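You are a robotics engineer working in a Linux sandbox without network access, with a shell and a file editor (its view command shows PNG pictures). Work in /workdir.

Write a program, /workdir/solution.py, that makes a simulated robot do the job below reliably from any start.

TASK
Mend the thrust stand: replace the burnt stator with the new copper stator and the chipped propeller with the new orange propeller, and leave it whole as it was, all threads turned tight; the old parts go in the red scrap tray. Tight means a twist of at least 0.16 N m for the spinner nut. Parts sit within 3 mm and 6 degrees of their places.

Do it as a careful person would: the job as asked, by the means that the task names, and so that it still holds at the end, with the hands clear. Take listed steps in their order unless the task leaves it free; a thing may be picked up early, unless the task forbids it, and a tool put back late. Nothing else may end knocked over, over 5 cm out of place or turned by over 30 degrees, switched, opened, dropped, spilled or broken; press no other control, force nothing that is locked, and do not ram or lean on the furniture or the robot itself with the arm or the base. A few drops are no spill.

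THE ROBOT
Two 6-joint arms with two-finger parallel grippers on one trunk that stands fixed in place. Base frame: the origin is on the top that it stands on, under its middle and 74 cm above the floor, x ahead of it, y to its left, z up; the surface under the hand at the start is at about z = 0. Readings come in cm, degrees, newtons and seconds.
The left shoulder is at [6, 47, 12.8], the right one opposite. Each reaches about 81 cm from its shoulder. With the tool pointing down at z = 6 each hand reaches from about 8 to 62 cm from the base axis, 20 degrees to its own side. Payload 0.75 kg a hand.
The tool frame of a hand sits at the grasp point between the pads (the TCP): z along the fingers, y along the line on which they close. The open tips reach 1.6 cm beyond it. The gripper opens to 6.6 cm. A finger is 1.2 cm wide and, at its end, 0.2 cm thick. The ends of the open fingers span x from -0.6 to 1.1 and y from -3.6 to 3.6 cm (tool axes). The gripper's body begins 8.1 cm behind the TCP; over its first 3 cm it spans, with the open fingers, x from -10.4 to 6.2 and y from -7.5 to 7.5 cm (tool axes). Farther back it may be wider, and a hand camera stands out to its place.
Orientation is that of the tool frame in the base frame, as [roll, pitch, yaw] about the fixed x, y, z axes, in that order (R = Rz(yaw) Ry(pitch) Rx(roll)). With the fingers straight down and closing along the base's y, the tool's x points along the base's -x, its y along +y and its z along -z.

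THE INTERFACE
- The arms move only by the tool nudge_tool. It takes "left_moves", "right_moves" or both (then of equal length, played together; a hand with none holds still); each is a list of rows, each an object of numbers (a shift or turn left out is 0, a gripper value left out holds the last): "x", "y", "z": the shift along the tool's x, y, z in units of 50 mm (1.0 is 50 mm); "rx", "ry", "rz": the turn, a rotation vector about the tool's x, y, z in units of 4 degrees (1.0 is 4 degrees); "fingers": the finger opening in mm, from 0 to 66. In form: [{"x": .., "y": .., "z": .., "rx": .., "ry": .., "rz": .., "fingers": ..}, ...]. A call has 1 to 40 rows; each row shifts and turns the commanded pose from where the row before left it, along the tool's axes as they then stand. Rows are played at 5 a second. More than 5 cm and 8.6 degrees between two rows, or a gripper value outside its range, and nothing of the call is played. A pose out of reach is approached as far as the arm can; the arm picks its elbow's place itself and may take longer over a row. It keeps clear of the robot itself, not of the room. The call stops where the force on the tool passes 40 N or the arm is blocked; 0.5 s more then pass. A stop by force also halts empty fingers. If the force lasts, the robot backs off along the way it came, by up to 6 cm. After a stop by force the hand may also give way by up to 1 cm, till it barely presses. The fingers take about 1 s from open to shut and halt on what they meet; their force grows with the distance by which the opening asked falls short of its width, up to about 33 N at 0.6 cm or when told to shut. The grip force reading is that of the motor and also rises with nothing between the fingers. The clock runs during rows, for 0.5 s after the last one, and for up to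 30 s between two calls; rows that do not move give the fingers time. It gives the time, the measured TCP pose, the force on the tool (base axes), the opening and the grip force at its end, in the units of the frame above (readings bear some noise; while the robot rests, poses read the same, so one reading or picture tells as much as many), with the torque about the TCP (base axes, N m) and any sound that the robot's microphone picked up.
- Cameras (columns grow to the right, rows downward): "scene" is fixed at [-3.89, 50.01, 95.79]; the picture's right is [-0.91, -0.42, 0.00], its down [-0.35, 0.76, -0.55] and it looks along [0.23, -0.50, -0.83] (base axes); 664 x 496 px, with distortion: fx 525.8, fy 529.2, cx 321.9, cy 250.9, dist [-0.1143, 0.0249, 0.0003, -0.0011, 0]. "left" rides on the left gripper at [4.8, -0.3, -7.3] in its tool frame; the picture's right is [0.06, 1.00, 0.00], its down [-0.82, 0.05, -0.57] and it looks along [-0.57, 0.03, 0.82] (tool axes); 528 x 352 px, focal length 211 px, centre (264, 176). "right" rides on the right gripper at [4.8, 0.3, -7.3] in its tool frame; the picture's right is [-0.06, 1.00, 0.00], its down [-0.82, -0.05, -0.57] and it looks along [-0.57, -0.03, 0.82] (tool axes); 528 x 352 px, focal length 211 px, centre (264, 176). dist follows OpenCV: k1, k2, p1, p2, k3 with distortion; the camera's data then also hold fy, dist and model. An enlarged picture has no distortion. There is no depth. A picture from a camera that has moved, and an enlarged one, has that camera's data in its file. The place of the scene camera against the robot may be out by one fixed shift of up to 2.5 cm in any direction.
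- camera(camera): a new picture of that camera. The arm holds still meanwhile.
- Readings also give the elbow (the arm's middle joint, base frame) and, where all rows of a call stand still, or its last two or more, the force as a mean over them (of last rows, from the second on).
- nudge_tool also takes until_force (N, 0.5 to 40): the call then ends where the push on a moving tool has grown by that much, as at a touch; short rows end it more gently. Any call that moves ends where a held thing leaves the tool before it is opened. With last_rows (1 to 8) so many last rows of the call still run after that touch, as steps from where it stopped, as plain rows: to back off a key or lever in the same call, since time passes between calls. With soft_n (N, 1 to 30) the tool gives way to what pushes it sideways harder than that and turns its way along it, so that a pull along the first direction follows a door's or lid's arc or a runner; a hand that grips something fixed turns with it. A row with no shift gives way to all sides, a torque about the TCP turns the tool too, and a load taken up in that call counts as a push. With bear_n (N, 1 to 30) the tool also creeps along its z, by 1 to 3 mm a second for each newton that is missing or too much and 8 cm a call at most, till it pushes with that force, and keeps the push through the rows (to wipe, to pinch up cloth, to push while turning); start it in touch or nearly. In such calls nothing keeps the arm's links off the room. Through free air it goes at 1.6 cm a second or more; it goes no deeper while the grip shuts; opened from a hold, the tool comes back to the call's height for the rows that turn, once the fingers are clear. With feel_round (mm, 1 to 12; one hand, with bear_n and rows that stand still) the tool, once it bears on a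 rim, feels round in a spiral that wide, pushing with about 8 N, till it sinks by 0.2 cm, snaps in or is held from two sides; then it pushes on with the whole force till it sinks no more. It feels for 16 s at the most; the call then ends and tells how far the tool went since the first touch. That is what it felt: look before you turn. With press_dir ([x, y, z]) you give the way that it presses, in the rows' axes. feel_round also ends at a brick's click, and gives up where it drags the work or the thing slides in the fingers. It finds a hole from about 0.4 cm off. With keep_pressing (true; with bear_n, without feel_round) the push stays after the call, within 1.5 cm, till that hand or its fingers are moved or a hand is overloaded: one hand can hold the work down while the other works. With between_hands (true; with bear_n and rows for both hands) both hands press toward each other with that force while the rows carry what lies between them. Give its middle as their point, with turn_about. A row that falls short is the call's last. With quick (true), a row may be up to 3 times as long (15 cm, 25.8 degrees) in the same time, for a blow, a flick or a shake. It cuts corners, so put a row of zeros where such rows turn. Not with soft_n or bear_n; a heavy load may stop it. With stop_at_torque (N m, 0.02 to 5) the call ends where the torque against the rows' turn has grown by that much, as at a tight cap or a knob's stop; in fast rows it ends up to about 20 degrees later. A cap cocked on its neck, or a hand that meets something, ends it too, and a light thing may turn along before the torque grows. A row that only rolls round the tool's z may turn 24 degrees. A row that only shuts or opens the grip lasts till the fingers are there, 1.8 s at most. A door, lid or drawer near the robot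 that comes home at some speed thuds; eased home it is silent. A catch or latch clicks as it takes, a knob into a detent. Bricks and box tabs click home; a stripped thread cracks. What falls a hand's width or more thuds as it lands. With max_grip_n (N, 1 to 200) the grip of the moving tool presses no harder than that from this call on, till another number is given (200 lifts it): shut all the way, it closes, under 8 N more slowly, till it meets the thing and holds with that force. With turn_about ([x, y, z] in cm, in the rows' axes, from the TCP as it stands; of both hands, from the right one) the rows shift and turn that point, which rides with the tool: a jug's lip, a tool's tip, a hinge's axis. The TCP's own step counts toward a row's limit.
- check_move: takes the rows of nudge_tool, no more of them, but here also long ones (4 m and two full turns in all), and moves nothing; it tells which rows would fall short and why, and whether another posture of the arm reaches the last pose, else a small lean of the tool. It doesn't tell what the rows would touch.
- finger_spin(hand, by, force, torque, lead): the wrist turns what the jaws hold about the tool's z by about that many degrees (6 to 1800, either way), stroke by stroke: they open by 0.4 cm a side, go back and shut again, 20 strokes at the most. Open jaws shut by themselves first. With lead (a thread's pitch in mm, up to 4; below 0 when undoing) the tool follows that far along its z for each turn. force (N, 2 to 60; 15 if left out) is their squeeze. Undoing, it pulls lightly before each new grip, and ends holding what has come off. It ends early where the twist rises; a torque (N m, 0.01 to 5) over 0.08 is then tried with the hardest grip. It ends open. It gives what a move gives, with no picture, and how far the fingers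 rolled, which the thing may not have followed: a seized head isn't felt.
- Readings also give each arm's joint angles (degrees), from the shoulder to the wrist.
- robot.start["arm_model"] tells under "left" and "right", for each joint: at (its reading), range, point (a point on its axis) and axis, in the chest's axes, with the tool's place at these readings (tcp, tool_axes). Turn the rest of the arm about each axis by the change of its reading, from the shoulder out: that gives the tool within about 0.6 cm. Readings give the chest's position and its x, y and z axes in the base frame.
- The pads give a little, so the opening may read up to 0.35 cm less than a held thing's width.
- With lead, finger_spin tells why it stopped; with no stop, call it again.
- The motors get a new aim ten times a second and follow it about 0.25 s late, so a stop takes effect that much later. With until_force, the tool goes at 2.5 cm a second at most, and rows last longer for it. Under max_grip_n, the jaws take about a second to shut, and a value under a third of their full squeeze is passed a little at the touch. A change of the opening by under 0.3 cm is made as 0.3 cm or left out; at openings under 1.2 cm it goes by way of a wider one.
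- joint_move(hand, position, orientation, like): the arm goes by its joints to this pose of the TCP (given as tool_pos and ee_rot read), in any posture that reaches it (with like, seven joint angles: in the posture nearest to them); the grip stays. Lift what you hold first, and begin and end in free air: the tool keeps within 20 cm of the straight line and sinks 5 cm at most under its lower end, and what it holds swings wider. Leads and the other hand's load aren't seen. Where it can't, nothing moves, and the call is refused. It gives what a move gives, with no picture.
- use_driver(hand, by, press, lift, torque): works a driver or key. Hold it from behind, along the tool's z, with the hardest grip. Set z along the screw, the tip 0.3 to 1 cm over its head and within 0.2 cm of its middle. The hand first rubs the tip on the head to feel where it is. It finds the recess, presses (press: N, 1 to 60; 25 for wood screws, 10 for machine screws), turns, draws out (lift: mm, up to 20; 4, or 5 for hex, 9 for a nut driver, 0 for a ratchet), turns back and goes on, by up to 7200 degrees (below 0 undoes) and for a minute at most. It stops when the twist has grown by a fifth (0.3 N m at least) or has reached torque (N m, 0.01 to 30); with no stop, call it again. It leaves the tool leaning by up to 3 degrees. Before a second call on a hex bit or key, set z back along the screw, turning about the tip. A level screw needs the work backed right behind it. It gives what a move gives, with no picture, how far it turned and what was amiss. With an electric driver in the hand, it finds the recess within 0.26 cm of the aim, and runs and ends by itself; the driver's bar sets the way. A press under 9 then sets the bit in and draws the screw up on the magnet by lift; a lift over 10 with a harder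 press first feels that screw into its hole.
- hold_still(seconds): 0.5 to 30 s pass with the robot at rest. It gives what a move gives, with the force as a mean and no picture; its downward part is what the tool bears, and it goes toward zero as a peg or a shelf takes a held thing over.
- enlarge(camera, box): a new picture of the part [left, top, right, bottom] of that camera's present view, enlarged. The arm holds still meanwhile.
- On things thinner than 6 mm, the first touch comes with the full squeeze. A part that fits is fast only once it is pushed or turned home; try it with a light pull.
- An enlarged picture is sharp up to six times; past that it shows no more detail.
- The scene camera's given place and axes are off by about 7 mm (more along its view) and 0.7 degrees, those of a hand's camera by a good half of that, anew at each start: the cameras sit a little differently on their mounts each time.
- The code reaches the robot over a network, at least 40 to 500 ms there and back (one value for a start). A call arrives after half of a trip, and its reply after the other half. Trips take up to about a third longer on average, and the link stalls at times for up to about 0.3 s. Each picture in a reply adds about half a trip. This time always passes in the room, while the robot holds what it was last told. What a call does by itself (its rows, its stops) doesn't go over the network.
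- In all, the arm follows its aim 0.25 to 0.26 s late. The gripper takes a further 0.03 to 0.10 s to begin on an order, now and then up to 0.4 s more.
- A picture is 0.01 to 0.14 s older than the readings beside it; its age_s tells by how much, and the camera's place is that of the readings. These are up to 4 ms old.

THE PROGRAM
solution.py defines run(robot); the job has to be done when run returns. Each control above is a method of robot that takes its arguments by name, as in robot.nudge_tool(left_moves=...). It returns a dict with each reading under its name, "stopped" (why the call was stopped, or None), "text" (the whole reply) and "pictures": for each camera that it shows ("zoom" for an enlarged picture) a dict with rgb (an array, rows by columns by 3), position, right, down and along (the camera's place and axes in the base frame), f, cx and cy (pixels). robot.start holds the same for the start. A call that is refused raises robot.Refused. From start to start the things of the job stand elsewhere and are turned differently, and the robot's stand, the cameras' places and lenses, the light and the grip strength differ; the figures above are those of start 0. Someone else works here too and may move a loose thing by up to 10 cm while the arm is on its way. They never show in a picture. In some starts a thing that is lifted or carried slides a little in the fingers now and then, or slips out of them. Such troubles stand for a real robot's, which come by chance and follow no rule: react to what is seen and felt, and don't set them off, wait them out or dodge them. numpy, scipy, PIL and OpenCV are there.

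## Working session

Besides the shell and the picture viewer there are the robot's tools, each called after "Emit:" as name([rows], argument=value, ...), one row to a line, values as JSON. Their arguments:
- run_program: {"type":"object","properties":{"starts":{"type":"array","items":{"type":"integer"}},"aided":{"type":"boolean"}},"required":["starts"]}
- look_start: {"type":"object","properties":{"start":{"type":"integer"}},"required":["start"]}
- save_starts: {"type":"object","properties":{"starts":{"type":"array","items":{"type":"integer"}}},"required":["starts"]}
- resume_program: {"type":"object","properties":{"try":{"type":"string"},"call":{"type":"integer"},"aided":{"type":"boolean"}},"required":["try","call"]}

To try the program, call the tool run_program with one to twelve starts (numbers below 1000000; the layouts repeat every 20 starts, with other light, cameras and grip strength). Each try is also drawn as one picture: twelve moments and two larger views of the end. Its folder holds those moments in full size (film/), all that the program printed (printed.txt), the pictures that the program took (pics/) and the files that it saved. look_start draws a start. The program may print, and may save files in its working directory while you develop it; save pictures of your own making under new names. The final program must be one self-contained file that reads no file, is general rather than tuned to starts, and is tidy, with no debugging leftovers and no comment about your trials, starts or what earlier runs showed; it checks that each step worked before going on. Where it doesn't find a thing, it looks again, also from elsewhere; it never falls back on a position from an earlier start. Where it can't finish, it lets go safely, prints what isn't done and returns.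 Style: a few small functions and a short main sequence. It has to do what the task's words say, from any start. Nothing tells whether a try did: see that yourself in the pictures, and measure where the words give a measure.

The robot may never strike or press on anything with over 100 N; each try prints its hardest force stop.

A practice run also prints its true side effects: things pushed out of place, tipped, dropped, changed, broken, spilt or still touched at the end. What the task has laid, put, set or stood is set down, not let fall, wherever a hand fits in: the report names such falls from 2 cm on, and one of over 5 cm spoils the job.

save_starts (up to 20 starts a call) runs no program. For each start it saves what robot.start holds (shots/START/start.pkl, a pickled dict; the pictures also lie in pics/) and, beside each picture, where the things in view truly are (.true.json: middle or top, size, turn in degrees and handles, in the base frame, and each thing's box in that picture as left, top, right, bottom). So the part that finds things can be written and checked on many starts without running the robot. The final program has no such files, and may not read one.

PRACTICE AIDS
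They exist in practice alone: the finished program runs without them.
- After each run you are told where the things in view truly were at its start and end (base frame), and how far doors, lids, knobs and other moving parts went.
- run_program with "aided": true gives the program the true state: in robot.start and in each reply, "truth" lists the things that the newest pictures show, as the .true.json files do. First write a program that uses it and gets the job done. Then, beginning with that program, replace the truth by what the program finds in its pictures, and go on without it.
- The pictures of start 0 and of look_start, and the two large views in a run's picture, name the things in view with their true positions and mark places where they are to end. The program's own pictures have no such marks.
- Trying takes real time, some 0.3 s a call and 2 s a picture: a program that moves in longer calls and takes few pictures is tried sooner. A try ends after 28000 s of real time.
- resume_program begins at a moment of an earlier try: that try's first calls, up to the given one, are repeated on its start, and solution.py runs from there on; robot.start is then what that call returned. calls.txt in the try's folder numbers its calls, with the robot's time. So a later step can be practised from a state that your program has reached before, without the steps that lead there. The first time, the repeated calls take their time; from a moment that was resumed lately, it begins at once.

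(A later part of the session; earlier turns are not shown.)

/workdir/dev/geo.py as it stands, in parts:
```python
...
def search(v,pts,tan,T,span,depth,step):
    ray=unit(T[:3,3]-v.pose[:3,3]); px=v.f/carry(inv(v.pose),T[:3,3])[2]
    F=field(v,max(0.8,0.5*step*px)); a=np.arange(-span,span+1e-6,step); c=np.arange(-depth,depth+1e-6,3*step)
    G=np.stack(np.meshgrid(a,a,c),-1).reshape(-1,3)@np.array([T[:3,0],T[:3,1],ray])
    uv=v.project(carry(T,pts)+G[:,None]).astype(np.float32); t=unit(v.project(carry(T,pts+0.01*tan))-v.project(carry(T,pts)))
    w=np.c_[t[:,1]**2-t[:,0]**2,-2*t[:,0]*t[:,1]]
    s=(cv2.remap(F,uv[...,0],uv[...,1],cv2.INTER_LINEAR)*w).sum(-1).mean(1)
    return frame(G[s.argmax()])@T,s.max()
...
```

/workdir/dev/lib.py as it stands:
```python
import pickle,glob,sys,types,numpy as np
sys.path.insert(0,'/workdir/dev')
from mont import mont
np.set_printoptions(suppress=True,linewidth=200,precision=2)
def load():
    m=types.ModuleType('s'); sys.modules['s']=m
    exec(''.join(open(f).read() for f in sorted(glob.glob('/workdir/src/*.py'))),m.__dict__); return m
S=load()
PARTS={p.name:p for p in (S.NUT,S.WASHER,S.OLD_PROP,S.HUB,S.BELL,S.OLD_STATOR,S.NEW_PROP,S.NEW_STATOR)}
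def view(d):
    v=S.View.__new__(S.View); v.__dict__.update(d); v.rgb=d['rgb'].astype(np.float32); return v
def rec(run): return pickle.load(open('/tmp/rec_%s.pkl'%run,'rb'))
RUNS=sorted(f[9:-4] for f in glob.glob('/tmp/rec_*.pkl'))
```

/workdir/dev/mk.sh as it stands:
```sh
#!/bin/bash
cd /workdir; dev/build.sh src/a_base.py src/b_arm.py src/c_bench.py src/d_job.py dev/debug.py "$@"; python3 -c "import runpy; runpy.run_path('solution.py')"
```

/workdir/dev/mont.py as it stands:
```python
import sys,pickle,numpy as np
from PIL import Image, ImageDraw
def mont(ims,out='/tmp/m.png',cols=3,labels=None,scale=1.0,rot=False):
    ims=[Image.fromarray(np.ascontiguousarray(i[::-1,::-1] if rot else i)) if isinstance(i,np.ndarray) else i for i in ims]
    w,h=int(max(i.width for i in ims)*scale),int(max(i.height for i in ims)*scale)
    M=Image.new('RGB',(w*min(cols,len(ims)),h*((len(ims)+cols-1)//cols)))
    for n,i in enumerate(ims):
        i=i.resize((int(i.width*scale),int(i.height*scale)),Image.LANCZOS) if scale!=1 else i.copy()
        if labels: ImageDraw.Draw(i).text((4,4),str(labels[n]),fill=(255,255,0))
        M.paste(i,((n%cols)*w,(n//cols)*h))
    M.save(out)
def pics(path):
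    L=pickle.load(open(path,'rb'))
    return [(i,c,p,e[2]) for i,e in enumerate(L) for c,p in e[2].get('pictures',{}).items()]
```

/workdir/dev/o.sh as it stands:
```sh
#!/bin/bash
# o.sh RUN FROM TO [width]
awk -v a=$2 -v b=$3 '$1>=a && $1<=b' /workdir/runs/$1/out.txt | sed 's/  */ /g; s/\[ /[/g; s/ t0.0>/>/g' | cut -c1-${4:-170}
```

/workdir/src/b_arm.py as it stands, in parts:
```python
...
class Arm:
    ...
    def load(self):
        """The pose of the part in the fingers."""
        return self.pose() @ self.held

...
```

```bash
cd /workdir
dev/mk.sh && echo ok
```

```text
ok
```

Emit:
run_program(starts=[114,133,140,141,142,143,144,145,146,147,148,149], aided=true)

```text
start 114: the program ran to its end; ended at 1084 s after 659 calls; force stops 0; side effects: none; picture: runs/020_start114/film.png
truly, at the start (base frame, cm): new copper stator middle [25.3, -18.8, 1.2], turned 27.0 degrees; motor bell middle [30.0, -3.0, 8.5], turned -90.0 degrees; knurled drive hub middle [30.0, -3.0, 10.7], turned -90.0 degrees; new orange propeller middle [20.1, -41.0, 0.6], turned 73.0 degrees; red prop washer middle [30.0, -3.0, 12.8], turned -90.0 degrees; spinner nut middle [30.0, -3.0, 14.9], turned -90.0 degrees; burnt stator middle [30.0, -3.0, 7.8], turned -90.0 degrees; chipped propeller middle [30.0, -3.0, 11.9], turned -90.0 degrees; red scrap tray top [38.1, 28.8, 0.4], turned -86.0 degrees; red scrap tray middle [38.1, 28.8, 1.5], turned -86.0 degrees; thrust stand leaflet middle [59.0, -14.7, 13.3], turned -79.0 degrees
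truly, at the end (base frame, cm): new copper stator middle [30.0, -3.0, 7.8], turned 30.0 degrees; motor bell middle [30.0, -3.0, 8.5], turned -90.0 degrees; knurled drive hub middle [30.0, -3.0, 10.7], turned -90.0 degrees; new orange propeller middle [30.0, -3.0, 11.9], turned -90.0 degrees; red prop washer middle [30.0, -3.0, 12.8], turned -89.0 degrees; spinner nut middle [30.0, -3.0, 14.9], turned 36.0 degrees; burnt stator middle [40.4, 29.3, 1.6], turned 4.0 degrees; chipped propeller middle [34.7, 28.7, 1.0], turned -87.0 degrees; red scrap tray top [38.1, 28.8, 0.4], turned -86.0 degrees; red scrap tray middle [38.1, 28.8, 1.5], turned -86.0 degrees; thrust stand leaflet middle [59.0, -14.7, 13.3], turned -79.0 degrees
   [call 418 nudge_tool stopped: stopped in row 5 (right hand): the held thing left the tool; the commanded pose is now the measured one]
Trying again: the motor bell has slipped from the fingers
   [call 647 nudge_tool stopped: stopped in row 37 (right hand): the torque grew by the amount asked; the commanded pose is now the measured one]
   [call 655 nudge_tool stopped: stopped in row 3 (right hand): the torque grew by the amount asked; the commanded pose is now the measured one]
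The thrust stand is mended.

start 133: the program ran to its end; ended at 1156 s after 619 calls; force stops 0; side effects: none; picture: runs/020_start133/film.png
truly, at the start (base frame, cm): new copper stator middle [37.6, -31.9, 1.2], turned -149.0 degrees; motor bell middle [35.0, 2.0, 8.5], turned -90.0 degrees; knurled drive hub middle [35.0, 2.0, 10.7], turned -90.0 degrees; new orange propeller middle [10.2, -11.6, 0.6], turned -24.0 degrees; spinner nut middle [35.0, 2.0, 14.9], turned -90.0 degrees; burnt stator middle [35.0, 2.0, 7.8], turned -90.0 degrees; chipped propeller middle [35.0, 2.0, 11.9], turned -90.0 degrees; red scrap tray top [33.3, 33.0, 0.4], turned -79.0 degrees; red scrap tray middle [33.3, 33.0, 1.5], turned -79.0 degrees; thrust stand leaflet middle [65.0, -1.3, 13.3], turned -87.0 degrees
truly, at the end (base frame, cm): new copper stator middle [35.0, 2.0, 7.8], turned 0.0 degrees; motor bell middle [35.0, 2.0, 8.5], turned -91.0 degrees; knurled drive hub middle [35.0, 2.0, 10.7], turned -91.0 degrees; new orange propeller middle [35.0, 2.0, 11.9], turned -91.0 degrees; red prop washer middle [34.9, 2.0, 12.8], turned -90.0 degrees; spinner nut middle [35.0, 2.0, 14.9], turned 153.0 degrees; burnt stator middle [35.5, 33.0, 1.6], turned 10.0 degrees; chipped propeller middle [30.1, 32.3, 1.0], turned -80.0 degrees; red scrap tray top [33.3, 33.0, 0.4], turned -79.0 degrees; red scrap tray middle [33.3, 33.0, 1.5], turned -79.0 degrees
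   [call 609 nudge_tool stopped: stopped in row 39 (left hand): the torque grew by the amount asked; the commanded pose is now the measured one]
   [call 615 nudge_tool stopped: stopped in row 4 (left hand): the torque grew by the amount asked; the commanded pose is now the measured one]
The thrust stand is mended.

start 140: the program ran to its end; ended at 1056 s after 657 calls; force stops 0; side effects: none; picture: runs/020_start140/film.png
truly, at the start (base frame, cm): new copper stator middle [15.0, -18.6, 1.2], turned 33.0 degrees; motor bell middle [30.0, -8.0, 8.5], turned -90.0 degrees; knurled drive hub middle [30.0, -8.0, 10.7], turned -90.0 degrees; new orange propeller middle [32.9, -29.7, 0.6], turned -126.0 degrees; red prop washer middle [30.0, -8.0, 12.8], turned -90.0 degrees; spinner nut middle [30.0, -8.0, 14.9], turned -90.0 degrees; burnt stator middle [30.0, -8.0, 7.8], turned -90.0 degrees; chipped propeller middle [30.0, -8.0, 11.9], turned -90.0 degrees; red scrap tray top [38.4, 26.3, 0.4], turned -89.0 degrees; red scrap tray middle [38.4, 26.3, 1.5], turned -89.0 degrees; thrust stand leaflet middle [60.5, -1.8, 13.3], turned -87.0 degrees
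truly, at the end (base frame, cm): new copper stator middle [30.0, -8.0, 7.8], turned 30.0 degrees; motor bell middle [30.1, -8.0, 8.5], turned -92.0 degrees; knurled drive hub middle [30.0, -8.0, 10.7], turned -85.0 degrees; new orange propeller middle [30.0, -8.0, 11.9], turned -91.0 degrees; red prop washer middle [30.0, -8.0, 12.8], turned -89.0 degrees; spinner nut middle [30.0, -8.0, 14.9], turned -126.0 degrees; burnt stator middle [41.1, 26.5, 1.6], turned 0.0 degrees; chipped propeller middle [35.5, 26.0, 1.0], turned -90.0 degrees; red scrap tray top [38.4, 26.3, 0.4], turned -89.0 degrees; red scrap tray middle [38.4, 26.3, 1.5], turned -89.0 degrees
   [call 253 nudge_tool stopped: stopped in row 6 (right hand): the held thing left the tool; the commanded pose is now the measured one]
Trying again: the motor bell has slipped from the fingers
   [call 316 nudge_tool stopped: stopped in row 10 (left hand): the held thing left the tool; the commanded pose is now the measured one]
Trying again: the burnt stator has slipped from the fingers
Trying again: the new copper stator has been moved
   [call 647 nudge_tool stopped: stopped in row 3 (right hand): the torque grew by the amount asked; the commanded pose is now the measured one]
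   [call 653 nudge_tool stopped: stopped in row 3 (right hand): the torque grew by the amount asked; the commanded pose is now the measured one]
The thrust stand is mended.

start 141: the program ran to its end; ended at 1315 s after 630 calls; force stops 0; side effects: none; picture: runs/020_start141/film.png
truly, at the start (base frame, cm): new copper stator middle [41.4, -34.5, 1.2], turned -23.0 degrees; motor bell middle [35.0, -3.0, 8.5], turned -90.0 degrees; knurled drive hub middle [35.0, -3.0, 10.7], turned -90.0 degrees; new orange propeller middle [16.7, -20.3, 0.6], turned -155.0 degrees; red prop washer middle [35.0, -3.0, 12.8], turned -90.0 degrees; spinner nut middle [35.0, -3.0, 14.9], turned -90.0 degrees; burnt stator middle [35.0, -3.0, 7.8], turned -90.0 degrees; chipped propeller middle [35.0, -3.0, 11.9], turned -90.0 degrees; red scrap tray top [30.3, 27.8, 0.4], turned -89.0 degrees; red scrap tray middle [30.3, 27.8, 1.5], turned -89.0 degrees; thrust stand leaflet middle [67.7, -14.5, 13.3], turned -85.0 degrees
truly, at the end (base frame, cm): new copper stator middle [35.0, -3.0, 7.8], turned 0.0 degrees; motor bell middle [35.0, -3.0, 8.5], turned -90.0 degrees; knurled drive hub middle [35.0, -3.1, 10.7], turned -90.0 degrees; new orange propeller middle [35.0, -3.0, 11.9], turned -91.0 degrees; red prop washer middle [35.0, -3.0, 12.8], turned -90.0 degrees; spinner nut middle [35.0, -3.0, 14.9], turned -93.0 degrees; burnt stator middle [27.8, 27.5, 1.6], turned 1.0 degrees; chipped propeller middle [33.4, 27.5, 1.0], turned -90.0 degrees; red scrap tray top [30.3, 27.8, 0.4], turned -89.0 degrees; red scrap tray middle [30.3, 27.8, 1.5], turned -89.0 degrees
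   [call 262 nudge_tool stopped: stopped in row 1 (right hand): the held thing left the tool; the commanded pose is now the measured one]
Trying again: the motor bell has slipped from the fingers
   [call 619 nudge_tool stopped: stopped in row 21 (right hand): the torque grew by the amount asked; the commanded pose is now the measured one]
   [call 626 nudge_tool stopped: stopped in row 3 (right hand): the torque grew by the amount asked; the commanded pose is now the measured one]
The thrust stand is mended.

start 142: the program ran to its end; ended at 1284 s after 646 calls; force stops 0; side effects: none; picture: runs/020_start142/film.png
truly, at the start (base frame, cm): new copper stator middle [24.6, -16.4, 1.2], turned -163.0 degrees; motor bell middle [25.0, 2.0, 8.5], turned -90.0 degrees; knurled drive hub middle [25.0, 2.0, 10.7], turned -90.0 degrees; new orange propeller middle [27.2, -30.2, 0.6], turned 174.0 degrees; red prop washer middle [25.0, 2.0, 12.8], turned -90.0 degrees; spinner nut middle [25.0, 2.0, 14.9], turned -90.0 degrees; burnt stator middle [25.0, 2.0, 7.8], turned -90.0 degrees; chipped propeller middle [25.0, 2.0, 11.9], turned -90.0 degrees; red scrap tray top [30.5, 29.5, 0.4], turned -91.0 degrees; red scrap tray middle [30.5, 29.5, 1.5], turned -91.0 degrees; thrust stand leaflet middle [54.7, -8.5, 13.3], turned -88.0 degrees
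truly, at the end (base frame, cm): new copper stator middle [25.0, 2.0, 7.8], turned -120.0 degrees; motor bell middle [25.0, 2.0, 8.5], turned -90.0 degrees; knurled drive hub middle [25.0, 2.0, 10.7], turned -66.0 degrees; new orange propeller middle [24.9, 2.0, 11.9], turned -91.0 degrees; red prop washer middle [25.0, 2.0, 12.8], turned -24.0 degrees; spinner nut middle [25.0, 2.0, 14.9], turned -165.0 degrees; burnt stator middle [32.9, 28.8, 1.6], turned -4.0 degrees; chipped propeller middle [27.4, 28.9, 1.0], turned 115.0 degrees; red scrap tray top [30.5, 29.5, 0.4], turned -91.0 degrees; red scrap tray middle [30.5, 29.5, 1.5], turned -91.0 degrees; thrust stand leaflet middle [54.7, -8.5, 13.3], turned -88.0 degrees
Trying again: the chipped propeller does not lie where it was put
   [call 635 nudge_tool stopped: stopped in row 32 (left hand): the torque grew by the amount asked; the commanded pose is now the measured one]
   [call 642 nudge_tool stopped: stopped in row 3 (left hand): the torque grew by the amount asked; the commanded pose is now the measured one]
The thrust stand is mended.

start 143: the program ran to its end; ended at 1051 s after 578 calls; force stops 0; side effects: none; picture: runs/020_start143/film.png
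truly, at the start (base frame, cm): new copper stator middle [25.1, -29.8, 1.2], turned 38.0 degrees; motor bell middle [30.0, 2.0, 8.5], turned -90.0 degrees; knurled drive hub middle [30.0, 2.0, 10.7], turned -90.0 degrees; new orange propeller middle [31.2, -11.7, 0.6], turned -170.0 degrees; red prop washer middle [30.0, 2.0, 12.8], turned -90.0 degrees; spinner nut middle [30.0, 2.0, 14.9], turned -90.0 degrees; burnt stator middle [30.0, 2.0, 7.8], turned -90.0 degrees; chipped propeller middle [30.0, 2.0, 11.9], turned -90.0 degrees; red scrap tray top [45.2, 29.6, 0.4], turned -110.0 degrees; thrust stand leaflet middle [58.0, -13.1, 13.3], turned -84.0 degrees; red scrap tray middle [45.2, 29.6, 1.5], turned -110.0 degrees
truly, at the end (base frame, cm): new copper stator middle [30.0, 2.0, 7.8], turned 31.0 degrees; motor bell middle [30.0, 1.9, 8.5], turned -90.0 degrees; knurled drive hub middle [30.0, 2.0, 10.7], turned -90.0 degrees; new orange propeller middle [30.0, 2.1, 11.9], turned -91.0 degrees; red prop washer middle [30.0, 2.0, 12.8], turned -58.0 degrees; spinner nut middle [30.0, 2.0, 14.9], turned -28.0 degrees; burnt stator middle [47.4, 28.7, 1.6], turned -20.0 degrees; chipped propeller middle [42.2, 30.6, 1.0], turned -110.0 degrees; red scrap tray top [45.2, 29.6, 0.4], turned -110.0 degrees; red scrap tray middle [45.2, 29.6, 1.5], turned -110.0 degrees; thrust stand leaflet middle [58.0, -13.1, 13.3], turned -84.0 degrees
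   [call 568 nudge_tool stopped: stopped in row 20 (left hand): the torque grew by the amount asked; the commanded pose is now the measured one]
   [call 574 nudge_tool stopped: stopped in row 3 (left hand): the torque grew by the amount asked; the commanded pose is now the measured one]
The thrust stand is mended.

start 144: the program ran to its end; ended at 1077 s after 622 calls; force stops 0; side effects: none; picture: runs/020_start144/film.png
truly, at the start (base frame, cm): new copper stator middle [22.1, -26.0, 1.2], turned 6.0 degrees; motor bell middle [10.0, -8.0, 8.5], turned -90.0 degrees; knurled drive hub middle [10.0, -8.0, 10.7], turned -90.0 degrees; new orange propeller middle [-7.6, -16.7, 0.6], turned 159.0 degrees; red prop washer middle [10.0, -8.0, 12.8], turned -90.0 degrees; spinner nut middle [10.0, -8.0, 14.9], turned -90.0 degrees; chipped propeller middle [10.0, -8.0, 11.9], turned -90.0 degrees; red scrap tray top [17.4, 22.1, 0.4], turned -79.0 degrees; thrust stand leaflet middle [40.9, -7.1, 13.3], turned -91.0 degrees; red scrap tray middle [17.4, 22.1, 1.5], turned -79.0 degrees
truly, at the end (base frame, cm): new copper stator middle [10.0, -7.9, 7.8], turned 0.0 degrees; motor bell middle [10.0, -7.9, 8.5], turned -91.0 degrees; knurled drive hub middle [10.0, -8.0, 10.7], turned -80.0 degrees; new orange propeller middle [10.0, -8.1, 11.9], turned -91.0 degrees; red prop washer middle [10.0, -8.0, 12.8], turned -90.0 degrees; spinner nut middle [10.0, -8.0, 14.9], turned 170.0 degrees; burnt stator middle [19.8, 22.7, 1.6], turned 10.0 degrees; chipped propeller middle [14.4, 21.8, 1.0], turned -80.0 degrees; red scrap tray top [17.4, 22.1, 0.4], turned -79.0 degrees; red scrap tray middle [17.4, 22.1, 1.5], turned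 -79.0 degrees; thrust stand leaflet middle [40.9, -7.1, 13.3], turned -91.0 degrees
Trying again: the new copper stator has been moved
   [call 609 nudge_tool stopped: stopped in row 36 (right hand): the torque grew by the amount asked; the commanded pose is now the measured one]
   [call 617 nudge_tool stopped: stopped in row 3 (right hand): the torque grew by the amount asked; the commanded pose is now the measured one]
The thrust stand is mended.

start 145: the program ran to its end; ended at 937 s after 587 calls; force stops 0; side effects: none; picture: runs/020_start145/film.png
truly, at the start (base frame, cm): new copper stator middle [16.3, -36.5, 1.2], turned -48.0 degrees; motor bell middle [30.0, -8.0, 8.5], turned -90.0 degrees; knurled drive hub middle [30.0, -8.0, 10.7], turned -90.0 degrees; new orange propeller middle [29.3, -25.9, 0.6], turned 162.0 degrees; red prop washer middle [30.0, -8.0, 12.8], turned -90.0 degrees; spinner nut middle [30.0, -8.0, 14.9], turned -90.0 degrees; burnt stator middle [30.0, -8.0, 7.8], turned -90.0 degrees; chipped propeller middle [30.0, -8.0, 11.9], turned -90.0 degrees; red scrap tray top [36.0, 22.4, 0.4], turned -90.0 degrees; red scrap tray middle [36.0, 22.4, 1.5], turned -90.0 degrees; thrust stand leaflet middle [58.0, -9.7, 13.3], turned -96.0 degrees
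truly, at the end (base frame, cm): new copper stator middle [30.0, -8.0, 7.8], turned 0.0 degrees; motor bell middle [30.0, -8.1, 8.5], turned -89.0 degrees; knurled drive hub middle [30.1, -8.0, 10.7], turned -88.0 degrees; new orange propeller middle [30.0, -8.0, 11.9], turned -91.0 degrees; red prop washer middle [30.1, -8.0, 12.8], turned -90.0 degrees; spinner nut middle [30.0, -8.0, 14.9], turned 54.0 degrees; burnt stator middle [38.5, 22.3, 1.6], turned 0.0 degrees; chipped propeller middle [32.9, 22.3, 1.0], turned -90.0 degrees; red scrap tray middle [36.0, 22.4, 1.5], turned -90.0 degrees; thrust stand leaflet middle [58.0, -9.7, 13.3], turned -96.0 degrees
   [call 575 nudge_tool stopped: stopped in row 9 (right hand): the torque grew by the amount asked; the commanded pose is now the measured one]
   [call 583 nudge_tool stopped: stopped in row 3 (right hand): the torque grew by the amount asked; the commanded pose is now the measured one]
The thrust stand is mended.

start 146: the program ran to its end; ended at 1033 s after 630 calls; force stops 0; side effects: none; picture: runs/020_start146/film.png
truly, at the start (base frame, cm): new copper stator middle [48.3, -30.6, 1.2], turned 60.0 degrees; motor bell middle [30.0, 2.0, 8.5], turned -90.0 degrees; knurled drive hub middle [30.0, 2.0, 10.7], turned -90.0 degrees; new orange propeller middle [41.8, -8.7, 0.6], turned 69.0 degrees; red prop washer middle [30.0, 2.0, 12.8], turned -90.0 degrees; spinner nut middle [30.0, 2.0, 14.9], turned -90.0 degrees; burnt stator middle [30.0, 2.0, 7.8], turned -90.0 degrees; chipped propeller middle [30.0, 2.0, 11.9], turned -90.0 degrees; red scrap tray top [31.5, 33.8, 0.4], turned -110.0 degrees; red scrap tray middle [31.5, 33.8, 1.5], turned -110.0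 degrees; thrust stand leaflet middle [62.6, -2.8, 13.3], turned -91.0 degrees
truly, at the end (base frame, cm): new copper stator middle [30.0, 2.0, 7.8], turned 180.0 degrees; motor bell middle [30.0, 2.0, 8.5], turned -89.0 degrees; knurled drive hub middle [30.0, 2.0, 10.7], turned -89.0 degrees; new orange propeller middle [30.0, 2.1, 11.9], turned -91.0 degrees; red prop washer middle [30.0, 2.0, 12.8], turned -97.0 degrees; spinner nut middle [30.0, 2.0, 14.9], turned 150.0 degrees; burnt stator middle [28.8, 34.3, 1.6], turned -21.0 degrees; chipped propeller middle [33.9, 32.1, 1.0], turned -111.0 degrees; red scrap tray top [31.5, 33.8, 0.4], turned -110.0 degrees; red scrap tray middle [31.5, 33.8, 1.5], turned -110.0 degrees
   [call 618 nudge_tool stopped: stopped in row 39 (left hand): the torque grew by the amount asked; the commanded pose is now the measured one]
   [call 626 nudge_tool stopped: stopped in row 4 (left hand): the torque grew by the amount asked; the commanded pose is now the measured one]
The thrust stand is mended.

start 147: the program ran to its end; ended at 558 s after 347 calls; force stops 0; side effects: none; picture: runs/020_start147/film.png
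truly, at the start (base frame, cm): new copper stator middle [14.3, -24.5, 1.2], turned 68.0 degrees; motor bell middle [35.0, -8.0, 8.5], turned -90.0 degrees; knurled drive hub middle [35.0, -8.0, 10.7], turned -90.0 degrees; new orange propeller middle [44.9, -20.8, 0.6], turned 80.0 degrees; red prop washer middle [35.0, -8.0, 12.8], turned -90.0 degrees; spinner nut middle [35.0, -8.0, 14.9], turned -90.0 degrees; chipped propeller middle [35.0, -8.0, 11.9], turned -90.0 degrees; red scrap tray top [35.3, 26.2, 0.4], turned -89.0 degrees; red scrap tray middle [35.3, 26.2, 1.5], turned -89.0 degrees
truly, at the end (base frame, cm): new copper stator middle [14.3, -24.5, 1.2], turned 68.0 degrees; motor bell middle [35.5, -8.4, 12.1], turned -103.0 degrees; knurled drive hub middle [35.2, -26.2, 0.6], turned -89.0 degrees; new orange propeller middle [44.9, -20.8, 0.6], turned 80.0 degrees; red prop washer middle [19.0, -0.4, 0.4], turned -92.0 degrees; spinner nut middle [21.7, -9.3, 1.7], turned 0.0 degrees; burnt stator middle [35.0, -8.0, 7.8], turned -90.0 degrees; chipped propeller middle [32.4, 26.2, 1.0], turned -90.0 degrees; red scrap tray top [35.3, 26.2, 0.4], turned -89.0 degrees; red scrap tray middle [35.3, 26.2, 1.5], turned -89.0 degrees
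   [call 244 nudge_tool stopped: stopped in row 1 (right hand): the held thing left the tool; the commanded pose is now the measured one]
Trying again: the motor bell has slipped from the fingers
Stopped: the motor bell is not to be found
Not done: put aside the motor bell; scrap the burnt stator; mount the new copper stator; mount the motor bell; mount the knurled drive hub; mount the new orange propeller; mount the red prop washer; mount the spinner nut

start 148: the program ran to its end; ended at 1231 s after 629 calls; force stops 0; side effects: none; picture: runs/020_start148/film.png
truly, at the start (base frame, cm): new copper stator middle [45.2, -15.8, 1.2], turned 98.0 degrees; motor bell middle [35.0, -3.0, 8.5], turned -90.0 degrees; knurled drive hub middle [35.0, -3.0, 10.7], turned -90.0 degrees; new orange propeller middle [24.5, -28.1, 0.6], turned 124.0 degrees; red prop washer middle [35.0, -3.0, 12.8], turned -90.0 degrees; spinner nut middle [35.0, -3.0, 14.9], turned -90.0 degrees; burnt stator middle [35.0, -3.0, 7.8], turned -90.0 degrees; chipped propeller middle [35.0, -3.0, 11.9], turned -90.0 degrees; red scrap tray top [27.5, 25.0, 0.4], turned -70.0 degrees; red scrap tray middle [27.5, 25.0, 1.5], turned -70.0 degrees; thrust stand leaflet middle [65.0, -4.5, 13.3], turned -84.0 degrees
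truly, at the end (base frame, cm): new copper stator middle [34.9, -3.0, 7.8], turned 90.0 degrees; motor bell middle [35.0, -3.1, 8.5], turned -90.0 degrees; knurled drive hub middle [35.0, -3.0, 10.7], turned -90.0 degrees; new orange propeller middle [35.0, -3.0, 11.9], turned 91.0 degrees; red prop washer middle [35.1, -3.0, 12.8], turned 81.0 degrees; spinner nut middle [35.0, -3.0, 14.9], turned -106.0 degrees; burnt stator middle [29.6, 25.8, 1.6], turned 18.0 degrees; chipped propeller middle [24.4, 23.9, 1.0], turned 111.0 degrees; red scrap tray top [27.5, 25.0, 0.4], turned -70.0 degrees; red scrap tray middle [27.5, 25.0, 1.5], turned -70.0 degrees
Trying again: the new copper stator has been moved
   [call 618 nudge_tool stopped: stopped in row 14 (right hand): the torque grew by the amount asked; the commanded pose is now the measured one]
   [call 625 nudge_tool stopped: stopped in row 3 (right hand): the torque grew by the amount asked; the commanded pose is now the measured one]
The thrust stand is mended.

start 149: the program ran to its end; ended at 1013 s after 549 calls; force stops 0; side effects: none; picture: runs/020_start149/film.png
truly, at the start (base frame, cm): new copper stator middle [29.5, -27.5, 1.2], turned -164.0 degrees; motor bell middle [30.0, -8.0, 8.5], turned -90.0 degrees; knurled drive hub middle [30.0, -8.0, 10.7], turned -90.0 degrees; new orange propeller middle [40.7, -47.4, 0.6], turned -25.0 degrees; red prop washer middle [30.0, -8.0, 12.8], turned -90.0 degrees; spinner nut middle [30.0, -8.0, 14.9], turned -90.0 degrees; burnt stator middle [30.0, -8.0, 7.8], turned -90.0 degrees; chipped propeller middle [30.0, -8.0, 11.9], turned -90.0 degrees; red scrap tray top [33.7, 27.4, 0.4], turned -85.0 degrees; thrust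 stand leaflet middle [51.4, -16.7, 13.3], turned -102.0 degrees; red scrap tray middle [33.7, 27.4, 1.5], turned -85.0 degrees
truly, at the end (base frame, cm): new copper stator middle [30.0, -8.0, 7.8], turned -150.0 degrees; motor bell middle [30.0, -7.9, 8.5], turned -91.0 degrees; knurled drive hub middle [30.0, -8.0, 10.7], turned -91.0 degrees; new orange propeller middle [30.0, -8.0, 11.9], turned 88.0 degrees; red prop washer middle [30.0, -8.0, 12.8], turned -92.0 degrees; spinner nut middle [30.0, -8.0, 14.9], turned 42.0 degrees; burnt stator middle [35.7, 27.6, 1.6], turned 6.0 degrees; chipped propeller middle [30.2, 27.1, 1.0], turned -83.0 degrees; red scrap tray middle [33.7, 27.4, 1.5], turned -85.0 degrees; thrust stand leaflet middle [37.1, 19.0, 6.2], turned -113.0 degrees
   [call 538 nudge_tool stopped: stopped in row 38 (right hand): the torque grew by the amount asked; the commanded pose is now the measured one]
   [call 545 nudge_tool stopped: stopped in row 4 (right hand): the torque grew by the amount asked; the commanded pose is now the measured one]
The thrust stand is mended.
```

View /workdir/runs/020_start149/film.png

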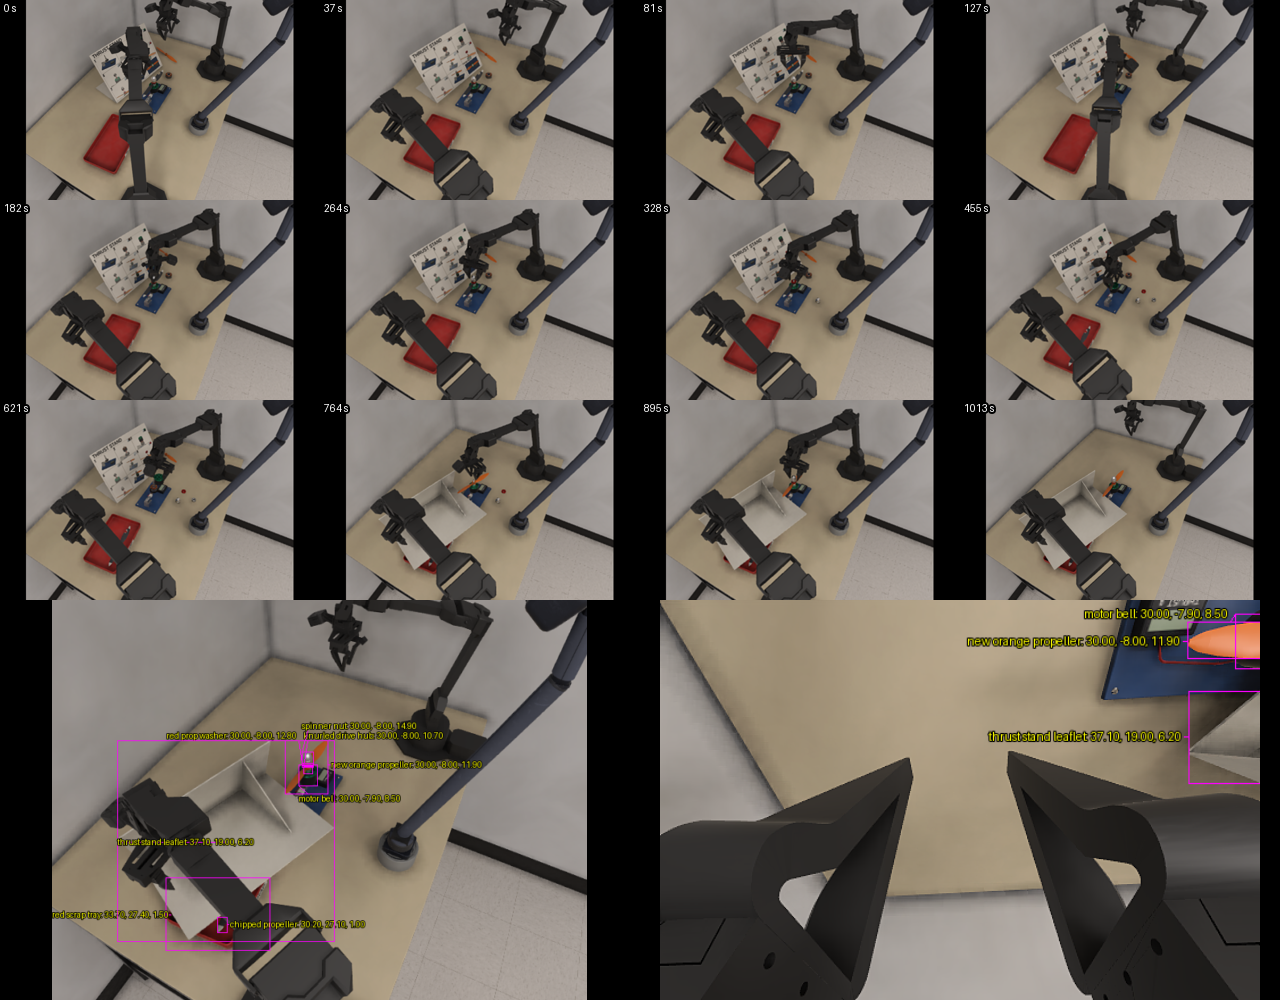

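```bash
cd /workdir; python3 - <<'E'
import pickle
L=pickle.load(open('/workdir/runs/020_start149/log.pkl','rb'))
last=None
for i,(n,k,r) in enumerate(L):
    for t in r.get('truth') or []:
        if 'leaflet' in t['name'] and 'centre' in t and t['centre']!=last:
            last=t['centre']; print(i,r.get('time_s'),{a:b for a,b in t.items() if a in('centre','yaw','tilt','size')})
    if r.get('sound'): print(i,r['sound'])
E
dev/o.sh 020_start147 232 275 170
```

```text
0 0.0 {'centre': [51.4, -16.7, 13.3], 'size': [42.0, 19.3, 26.5], 'yaw': -102.0, 'tilt': 0}
386 716.9 {'centre': [37.2, 19.0, 10.8], 'size': [42.0, 19.3, 26.5], 'yaw': -117.0, 'tilt': 85}
387 718.1 {'centre': [37.1, 19.0, 6.2], 'size': [42.0, 19.3, 26.5], 'yaw': -113.0, 'tilt': 111}
 234 sight_shaft motor bell -> True score 0.56 d [-0.34 -0.26 -0.18]
 240 settle <[35.85 -6.98 9.87] 1.9> -> None miss [0.03 0.02 0.01] tilt 0.5 F [3.7, 3.3, -2.8]
 241 shut_on motor bell -> None at <[35.63 -7.08 8.31] 1.7 t0.3> gap 5.13 F [4.3, 5.6, 0.4] M -0.03
 243 inspect motor bell <[35.60 -7.06 15.20] 2.0 t0.3> 0.700 0.900 3.000 -> <[35.50 -7.00 15.23] 1.7 t1.1> score 0.73 truth [34.90 -8.10 15.45] yaw -89.0 tilt 0
 243 > set_down free_spot t=
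 243 free_spot motor bell -> <[23.00 -17.00 0.00] 0.0> 
 244 ! set_down Lost('the motor bell has slipped from the fingers')
 244 > find_again motor bell t=419.6
 248 inspect motor bell <[35.60 -6.99 6.62] 1.9> 0.500 0.500 -> None score 0.14 truth [35.50 -8.40 10.45] yaw -103.0 tilt 51
 248 confirm_on_shaft motor bell -> False 
 255 > find motor bell (view, view, view) t=
 255 sightings motor bell (view, view, view) <[35.71 -6.97 0.00] 0.0> -> (<[41.00 -3.50 0.00] 0.0>) 
 258 inspect motor bell <[41.00 -3.50 0.00] 0.0> 1.600 -> None score 0.07 truth [35.50 -8.40 10.45] yaw -103.0 tilt 51
 259 sightings motor bell (view) <[41.00 -3.50 0.00] 0.0> -> (<[40.50 -5.50 0.00] 0.0>) 
 261 inspect motor bell <[40.50 -5.50 0.00] 0.0> 1.600 -> None score 0.14 truth [35.50 -8.40 10.45] yaw -103.0 tilt 51
 262 sightings motor bell (view) <[40.50 -5.50 0.00] 0.0> -> (<[40.50 -5.00 0.00] 0.0>) 
```

```bash
cd /workdir; dev/o.sh 020_start149 368 392 170; python3 - <<'E'
import pickle,glob,numpy as np
for d in sorted(glob.glob('/workdir/runs/01[679]_*')+glob.glob('/workdir/runs/020_*')):
    L=pickle.load(open(d+'/log.pkl','rb')); T={}
    for i,(n,k,r) in enumerate(L):
        for t in r.get('truth') or []:
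            if 'centre' in t and ('leaflet' in t['name'] or 'tray' in t['name']): T.setdefault(t['name'],[]).append((*t['centre'],t['yaw']))
    s=''
    for n,v in T.items():
        v=np.array(v); m=abs(v-v[0]).max(0)
        if m.max()>0.05: s+=' %s moved %s'%(n,m)
    if s: print(d[14:],s)
L=pickle.load(open('/workdir/runs/020_start149/log.pkl','rb'))
for i in range(376,388):
    n,k,r=L[i]; print(i,n,len(k.get('right_moves',[])),[r.get('right_'+x) for x in ('tool_pos','ee_rot','force')],r.get('time_s'))
lay={}
for d in sorted(glob.glob('/workdir/runs/01[679]_*')+glob.glob('/workdir/runs/020_*')):
    L=pickle.load(open(d+'/log.pkl','rb')); n=int(d.split('start')[1])%20; T={}
    for e in L[:100]:
        for t in e[2].get('truth') or []:
            if 'centre' in t: T.setdefault(t['name'],(t['centre'][:2],t['yaw']))
    lay[n]=T
for n in sorted(lay): print(n,*[lay[n].get(k) for k in ('thrust stand leaflet','spinner nut','new orange propeller','new copper stator','red scrap tray')])
E
```

```text
 368 run_down <[29.94 -8.33 10.10] -0.4> -> True [0.01 0.03 0.27]
 371 inspect knurled drive hub <[29.77 -8.45 10.25] -0.4> 0.500 0.500 -> <[29.80 -8.39 10.08] -0.4> score 0.46 truth [30.00 -8.00 10.10] yaw -91.0 tilt 0
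 371 confirm_on_shaft knurled drive hub -> True 
 371 slide_on -> True 
 371 > mount new orange propeller t=
 371 plan new orange propeller <[29.94 -8.33 11.30] 89.6> (left, right) -> (right, <[0.25 0.00 2.00] -0.0>) 
 377 inspect new orange propeller <[40.09 -48.03 -0.16] -25.2> 1.200 -> <[40.05 -47.98 -0.20] -24.6> score 0.68 truth [40.70 -47.40 0.05] yaw -25.0 tilt 0
 380 inspect new orange propeller <[40.05 -47.98 -0.20] -24.6> 0.500 -> <[40.04 -47.96 -0.21] -24.7> score 0.71 truth [40.70 -47.40 0.05] yaw -25.0 tilt 0
 381 settle <[40.27 -48.07 1.79] -24.7> -> None miss [-0.01 -0.04 -0.13] tilt 0.4 F [0.4, 0.9, 1.9]
 382 shut_on new orange propeller -> None at <[40.03 -48.01 -0.04] -24.5 t0.2> gap 1.88 F [2.2, 0.5, 6.5] M 0.04
 384 inspect new orange propeller <[40.02 -48.04 1.80] -24.8 t0.4> 0.700 0.900 3.000 -> <[40.01 -48.06 1.85] -24.8 t0.5> score 0.60 truth [40.60 -47.50 2.05] yaw -25.0 ti
 384 > slide_on seat t=
 388 inspect new orange propeller <[28.00 -7.09 14.99] 89.9 t0.5> 0.700 0.900 3.000 -> <[28.06 -6.81 14.65] 89.9 t2.6> score 0.46 truth [28.00 -6.70 15.05] yaw 70.0 tilt 
 389 sight_shaft -> True score 0.64 d [0.00 -0.05 -0.01]
016_start104  thrust stand leaflet moved [7.9 3.9 0.  5. ]
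020_start149  thrust stand leaflet moved [14.3 35.7  7.1 15. ]
376 enlarge 0 [None, None, None] None
377 enlarge 0 [None, None, None] None
378 nudge_tool 1 [[40.98, -47.46, 2.68], [177.9, 0.5, 154.4], [1.5, -1.3, 4.5]] 701.6
379 enlarge 0 [None, None, None] None
380 enlarge 0 [None, None, None] None
381 nudge_tool 7 [[41.0, -47.51, 1.86], [178.1, 0.2, 154.4], [0.4, 0.9, 1.9]] 704.9
382 nudge_tool 2 [[41.0, -47.53, 1.81], [177.9, 0.2, 154.5], [2.2, 0.5, 6.5]] 706.4
383 nudge_tool 5 [[40.97, -47.57, 3.88], [177.6, 0.2, 154.5], [-2.1, 0.8, -4.6]] 708.2
384 enlarge 0 [None, None, None] None
385 nudge_tool 9 [[40.8, -47.53, 20.33], [176.8, 0.2, 155.6], [0.6, 0.9, -5.2]] 711.5
386 nudge_tool 23 [[27.54, -6.2, 19.73], [179.5, 0.7, -89.5], [-4.4, -9.3, -5.2]] 716.9
387 nudge_tool 2 [[27.39, -5.97, 17.07], [178.6, 1.6, -89.4], [6.6, 10.7, 2.8]] 718.1
0 ([60.5, -1.8], -87.0) ([30.0, -8.0], -90.0) ([32.9, -29.7], -126.0) ([15.0, -18.6], 33.0) ([38.4, 26.3], -89.0)
1 ([67.7, -14.5], -85.0) ([35.0, -3.0], -90.0) ([16.7, -20.3], -155.0) ([41.4, -34.5], -23.0) ([30.3, 27.8], -89.0)
2 ([54.7, -8.5], -88.0) ([25.0, 2.0], -90.0) ([27.2, -30.2], 174.0) ([24.6, -16.4], -163.0) ([30.5, 29.5], -91.0)
3 ([58.0, -13.1], -84.0) ([30.0, 2.0], -90.0) ([31.2, -11.7], -170.0) ([25.1, -29.8], 38.0) ([45.2, 29.6], -110.0)
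4 ([40.9, -7.1], -91.0) ([10.0, -8.0], -90.0) ([-7.6, -16.7], 159.0) ([22.1, -26.0], 6.0) ([17.4, 22.1], -79.0)
5 ([58.0, -9.7], -96.0) ([30.0, -8.0], -90.0) ([29.3, -25.9], 162.0) ([16.3, -36.5], -48.0) ([36.0, 22.4], -90.0)
6 ([62.6, -2.8], -91.0) ([30.0, 2.0], -90.0) ([41.8, -8.7], 69.0) ([48.3, -30.6], 60.0) ([31.5, 33.8], -110.0)
7 ([67.6, -7.6], -98.0) ([35.0, -8.0], -90.0) ([44.9, -20.8], 80.0) ([14.3, -24.5], 68.0) ([35.3, 26.2], -89.0)
8 ([65.0, -4.5], -84.0) ([35.0, -3.0], -90.0) ([24.5, -28.1], 124.0) ([45.2, -15.8], 98.0) ([27.5, 25.0], -70.0)
9 ([51.4, -16.7], -102.0) ([30.0, -8.0], -90.0) ([40.7, -47.4], -25.0) ([29.5, -27.5], -164.0) ([33.7, 27.4], -85.0)
10 ([63.4, -3.7], -89.0) ([30.0, -8.0], -90.0) ([40.4, -37.2], 168.0) ([15.7, -11.7], -22.0) ([26.4, 26.2], -91.0)
11 ([57.7, -5.3], -92.0) ([30.0, 2.0], -90.0) ([12.3, 3.1], -74.0) ([17.3, -23.6], 103.0) ([43.6, 34.5], -109.0)
12 ([67.9, 6.2], -82.0) ([35.0, 2.0], -90.0) ([23.6, -17.2], -65.0) ([49.0, -5.1], 56.0) ([38.8, 32.3], -71.0)
13 ([65.0, -1.3], -87.0) ([35.0, 2.0], -90.0) ([10.2, -11.6], -24.0) ([37.6, -31.9], -149.0) ([33.3, 33.0], -79.0)
14 ([59.0, -14.7], -79.0) ([30.0, -3.0], -90.0) ([20.1, -41.0], 73.0) ([25.3, -18.8], 27.0) ([38.1, 28.8], -86.0)
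15 ([62.6, -4.4], -94.0) ([30.0, -8.0], -90.0) ([29.8, -41.6], -5.0) ([18.5, -13.0], 28.0) ([35.4, 20.8], -68.0)
16 ([64.3, -8.0], -91.0) ([30.0, -3.0], -90.0) ([33.0, -26.1], 3.0) ([14.2, -27.2], 12.0) ([33.7, 26.5], -115.0)
17 ([63.2, 2.9], -94.0) ([35.0, -3.0], -90.0) ([31.5, -18.2], 157.0) ([51.2, -25.8], 79.0) ([34.9, 30.6], -120.0)
18 ([64.1, -15.1], -97.0) ([30.0, -8.0], -90.0) ([38.0, -24.4], -133.0) ([9.8, -28.3], 59.0) ([31.2, 28.0], -79.0)
19 ([65.7, -0.4], -88.0) ([35.0, -3.0], -90.0) ([23.8, -33.8], -156.0) ([26.2, -23.3], -33.0) ([33.5, 24.9], -80.0)
```

```bash
cd /workdir; python3 - <<'E'
import sys; sys.path.insert(0,'/workdir/dev')
from mont import *
import glob,re
for d in sorted(glob.glob('/workdir/runs/01[679]_*')+glob.glob('/workdir/runs/020_*')):
    L=None
    for l in open(d+'/out.txt'):
        m=re.search(r"^\s*(\d+)\s+! (set_down|slide_on|screw_on|put_aside|mount|scrap) Lost\('the (.*) has slipped",l)
        if m:
            L=L or pickle.load(open(d+'/log.pkl','rb')); i=int(m.group(1)); side='left' if 'left_moves' in L[i][1] else 'right'
            j=i-1
            while side+'_tool_pos' not in L[j][2]: j-=1
            aft=[t for e in L[i:i+14] for t in e[2].get('truth') or [] if t['name']==m.group(3) and 'centre' in t]
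            print(d[14:],i,m.group(2),m.group(3),'from',L[j][2][side+'_tool_pos'],'at',L[i][2][side+'_tool_pos'],(L[i][2]['stopped'] or '')[11:17],'of',len(L[i][1][side+'_moves']),'->',aft[-1]['centre'],aft[-1]['tilt'])
P=[p for p in pics('/workdir/runs/020_start147/log.pkl') if 243<=p[0]<=259]
mont([p[2]['rgb'] for p in P],labels=[p[0] for p in P],cols=4,scale=0.75)
E
```

```text
016_start101 328 slide_on new copper stator from [41.69, -34.55, 4.15] at [41.72, -34.53, 11.44] row 5  of 9 -> [42.4, -31.7, 1.2] 0
017_start100 458 slide_on red prop washer from [24.61, -27.73, 4.05] at [24.32, -27.96, 8.93] row 3  of 9 -> [23.8, -27.2, 0.4] 0
019_start114 281 set_down motor bell from [16.04, -17.03, 20.43] at [15.69, -17.26, 7.5] row 7  of 7 -> [16.3, -16.1, 1.7] 0
020_start114 418 slide_on motor bell from [14.95, -17.85, 5.28] at [14.89, -17.8, 12.72] row 5  of 8 -> [15.3, -17.5, 1.7] 0
020_start140 253 set_down motor bell from [6.22, -17.4, 7.33] at [6.32, -17.13, 5.24] row 6  of 7 -> [4.7, -14.0, 1.7] 0
020_start141 262 set_down motor bell from [16.11, -10.42, 7.68] at [16.12, -10.46, 7.48] row 1  of 8 -> [14.1, -4.9, 1.7] 0
020_start147 244 set_down motor bell from [36.1, -9.04, 18.39] at [36.14, -9.0, 20.58] row 1  of 1 -> [35.5, -8.4, 12.1] 51
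```

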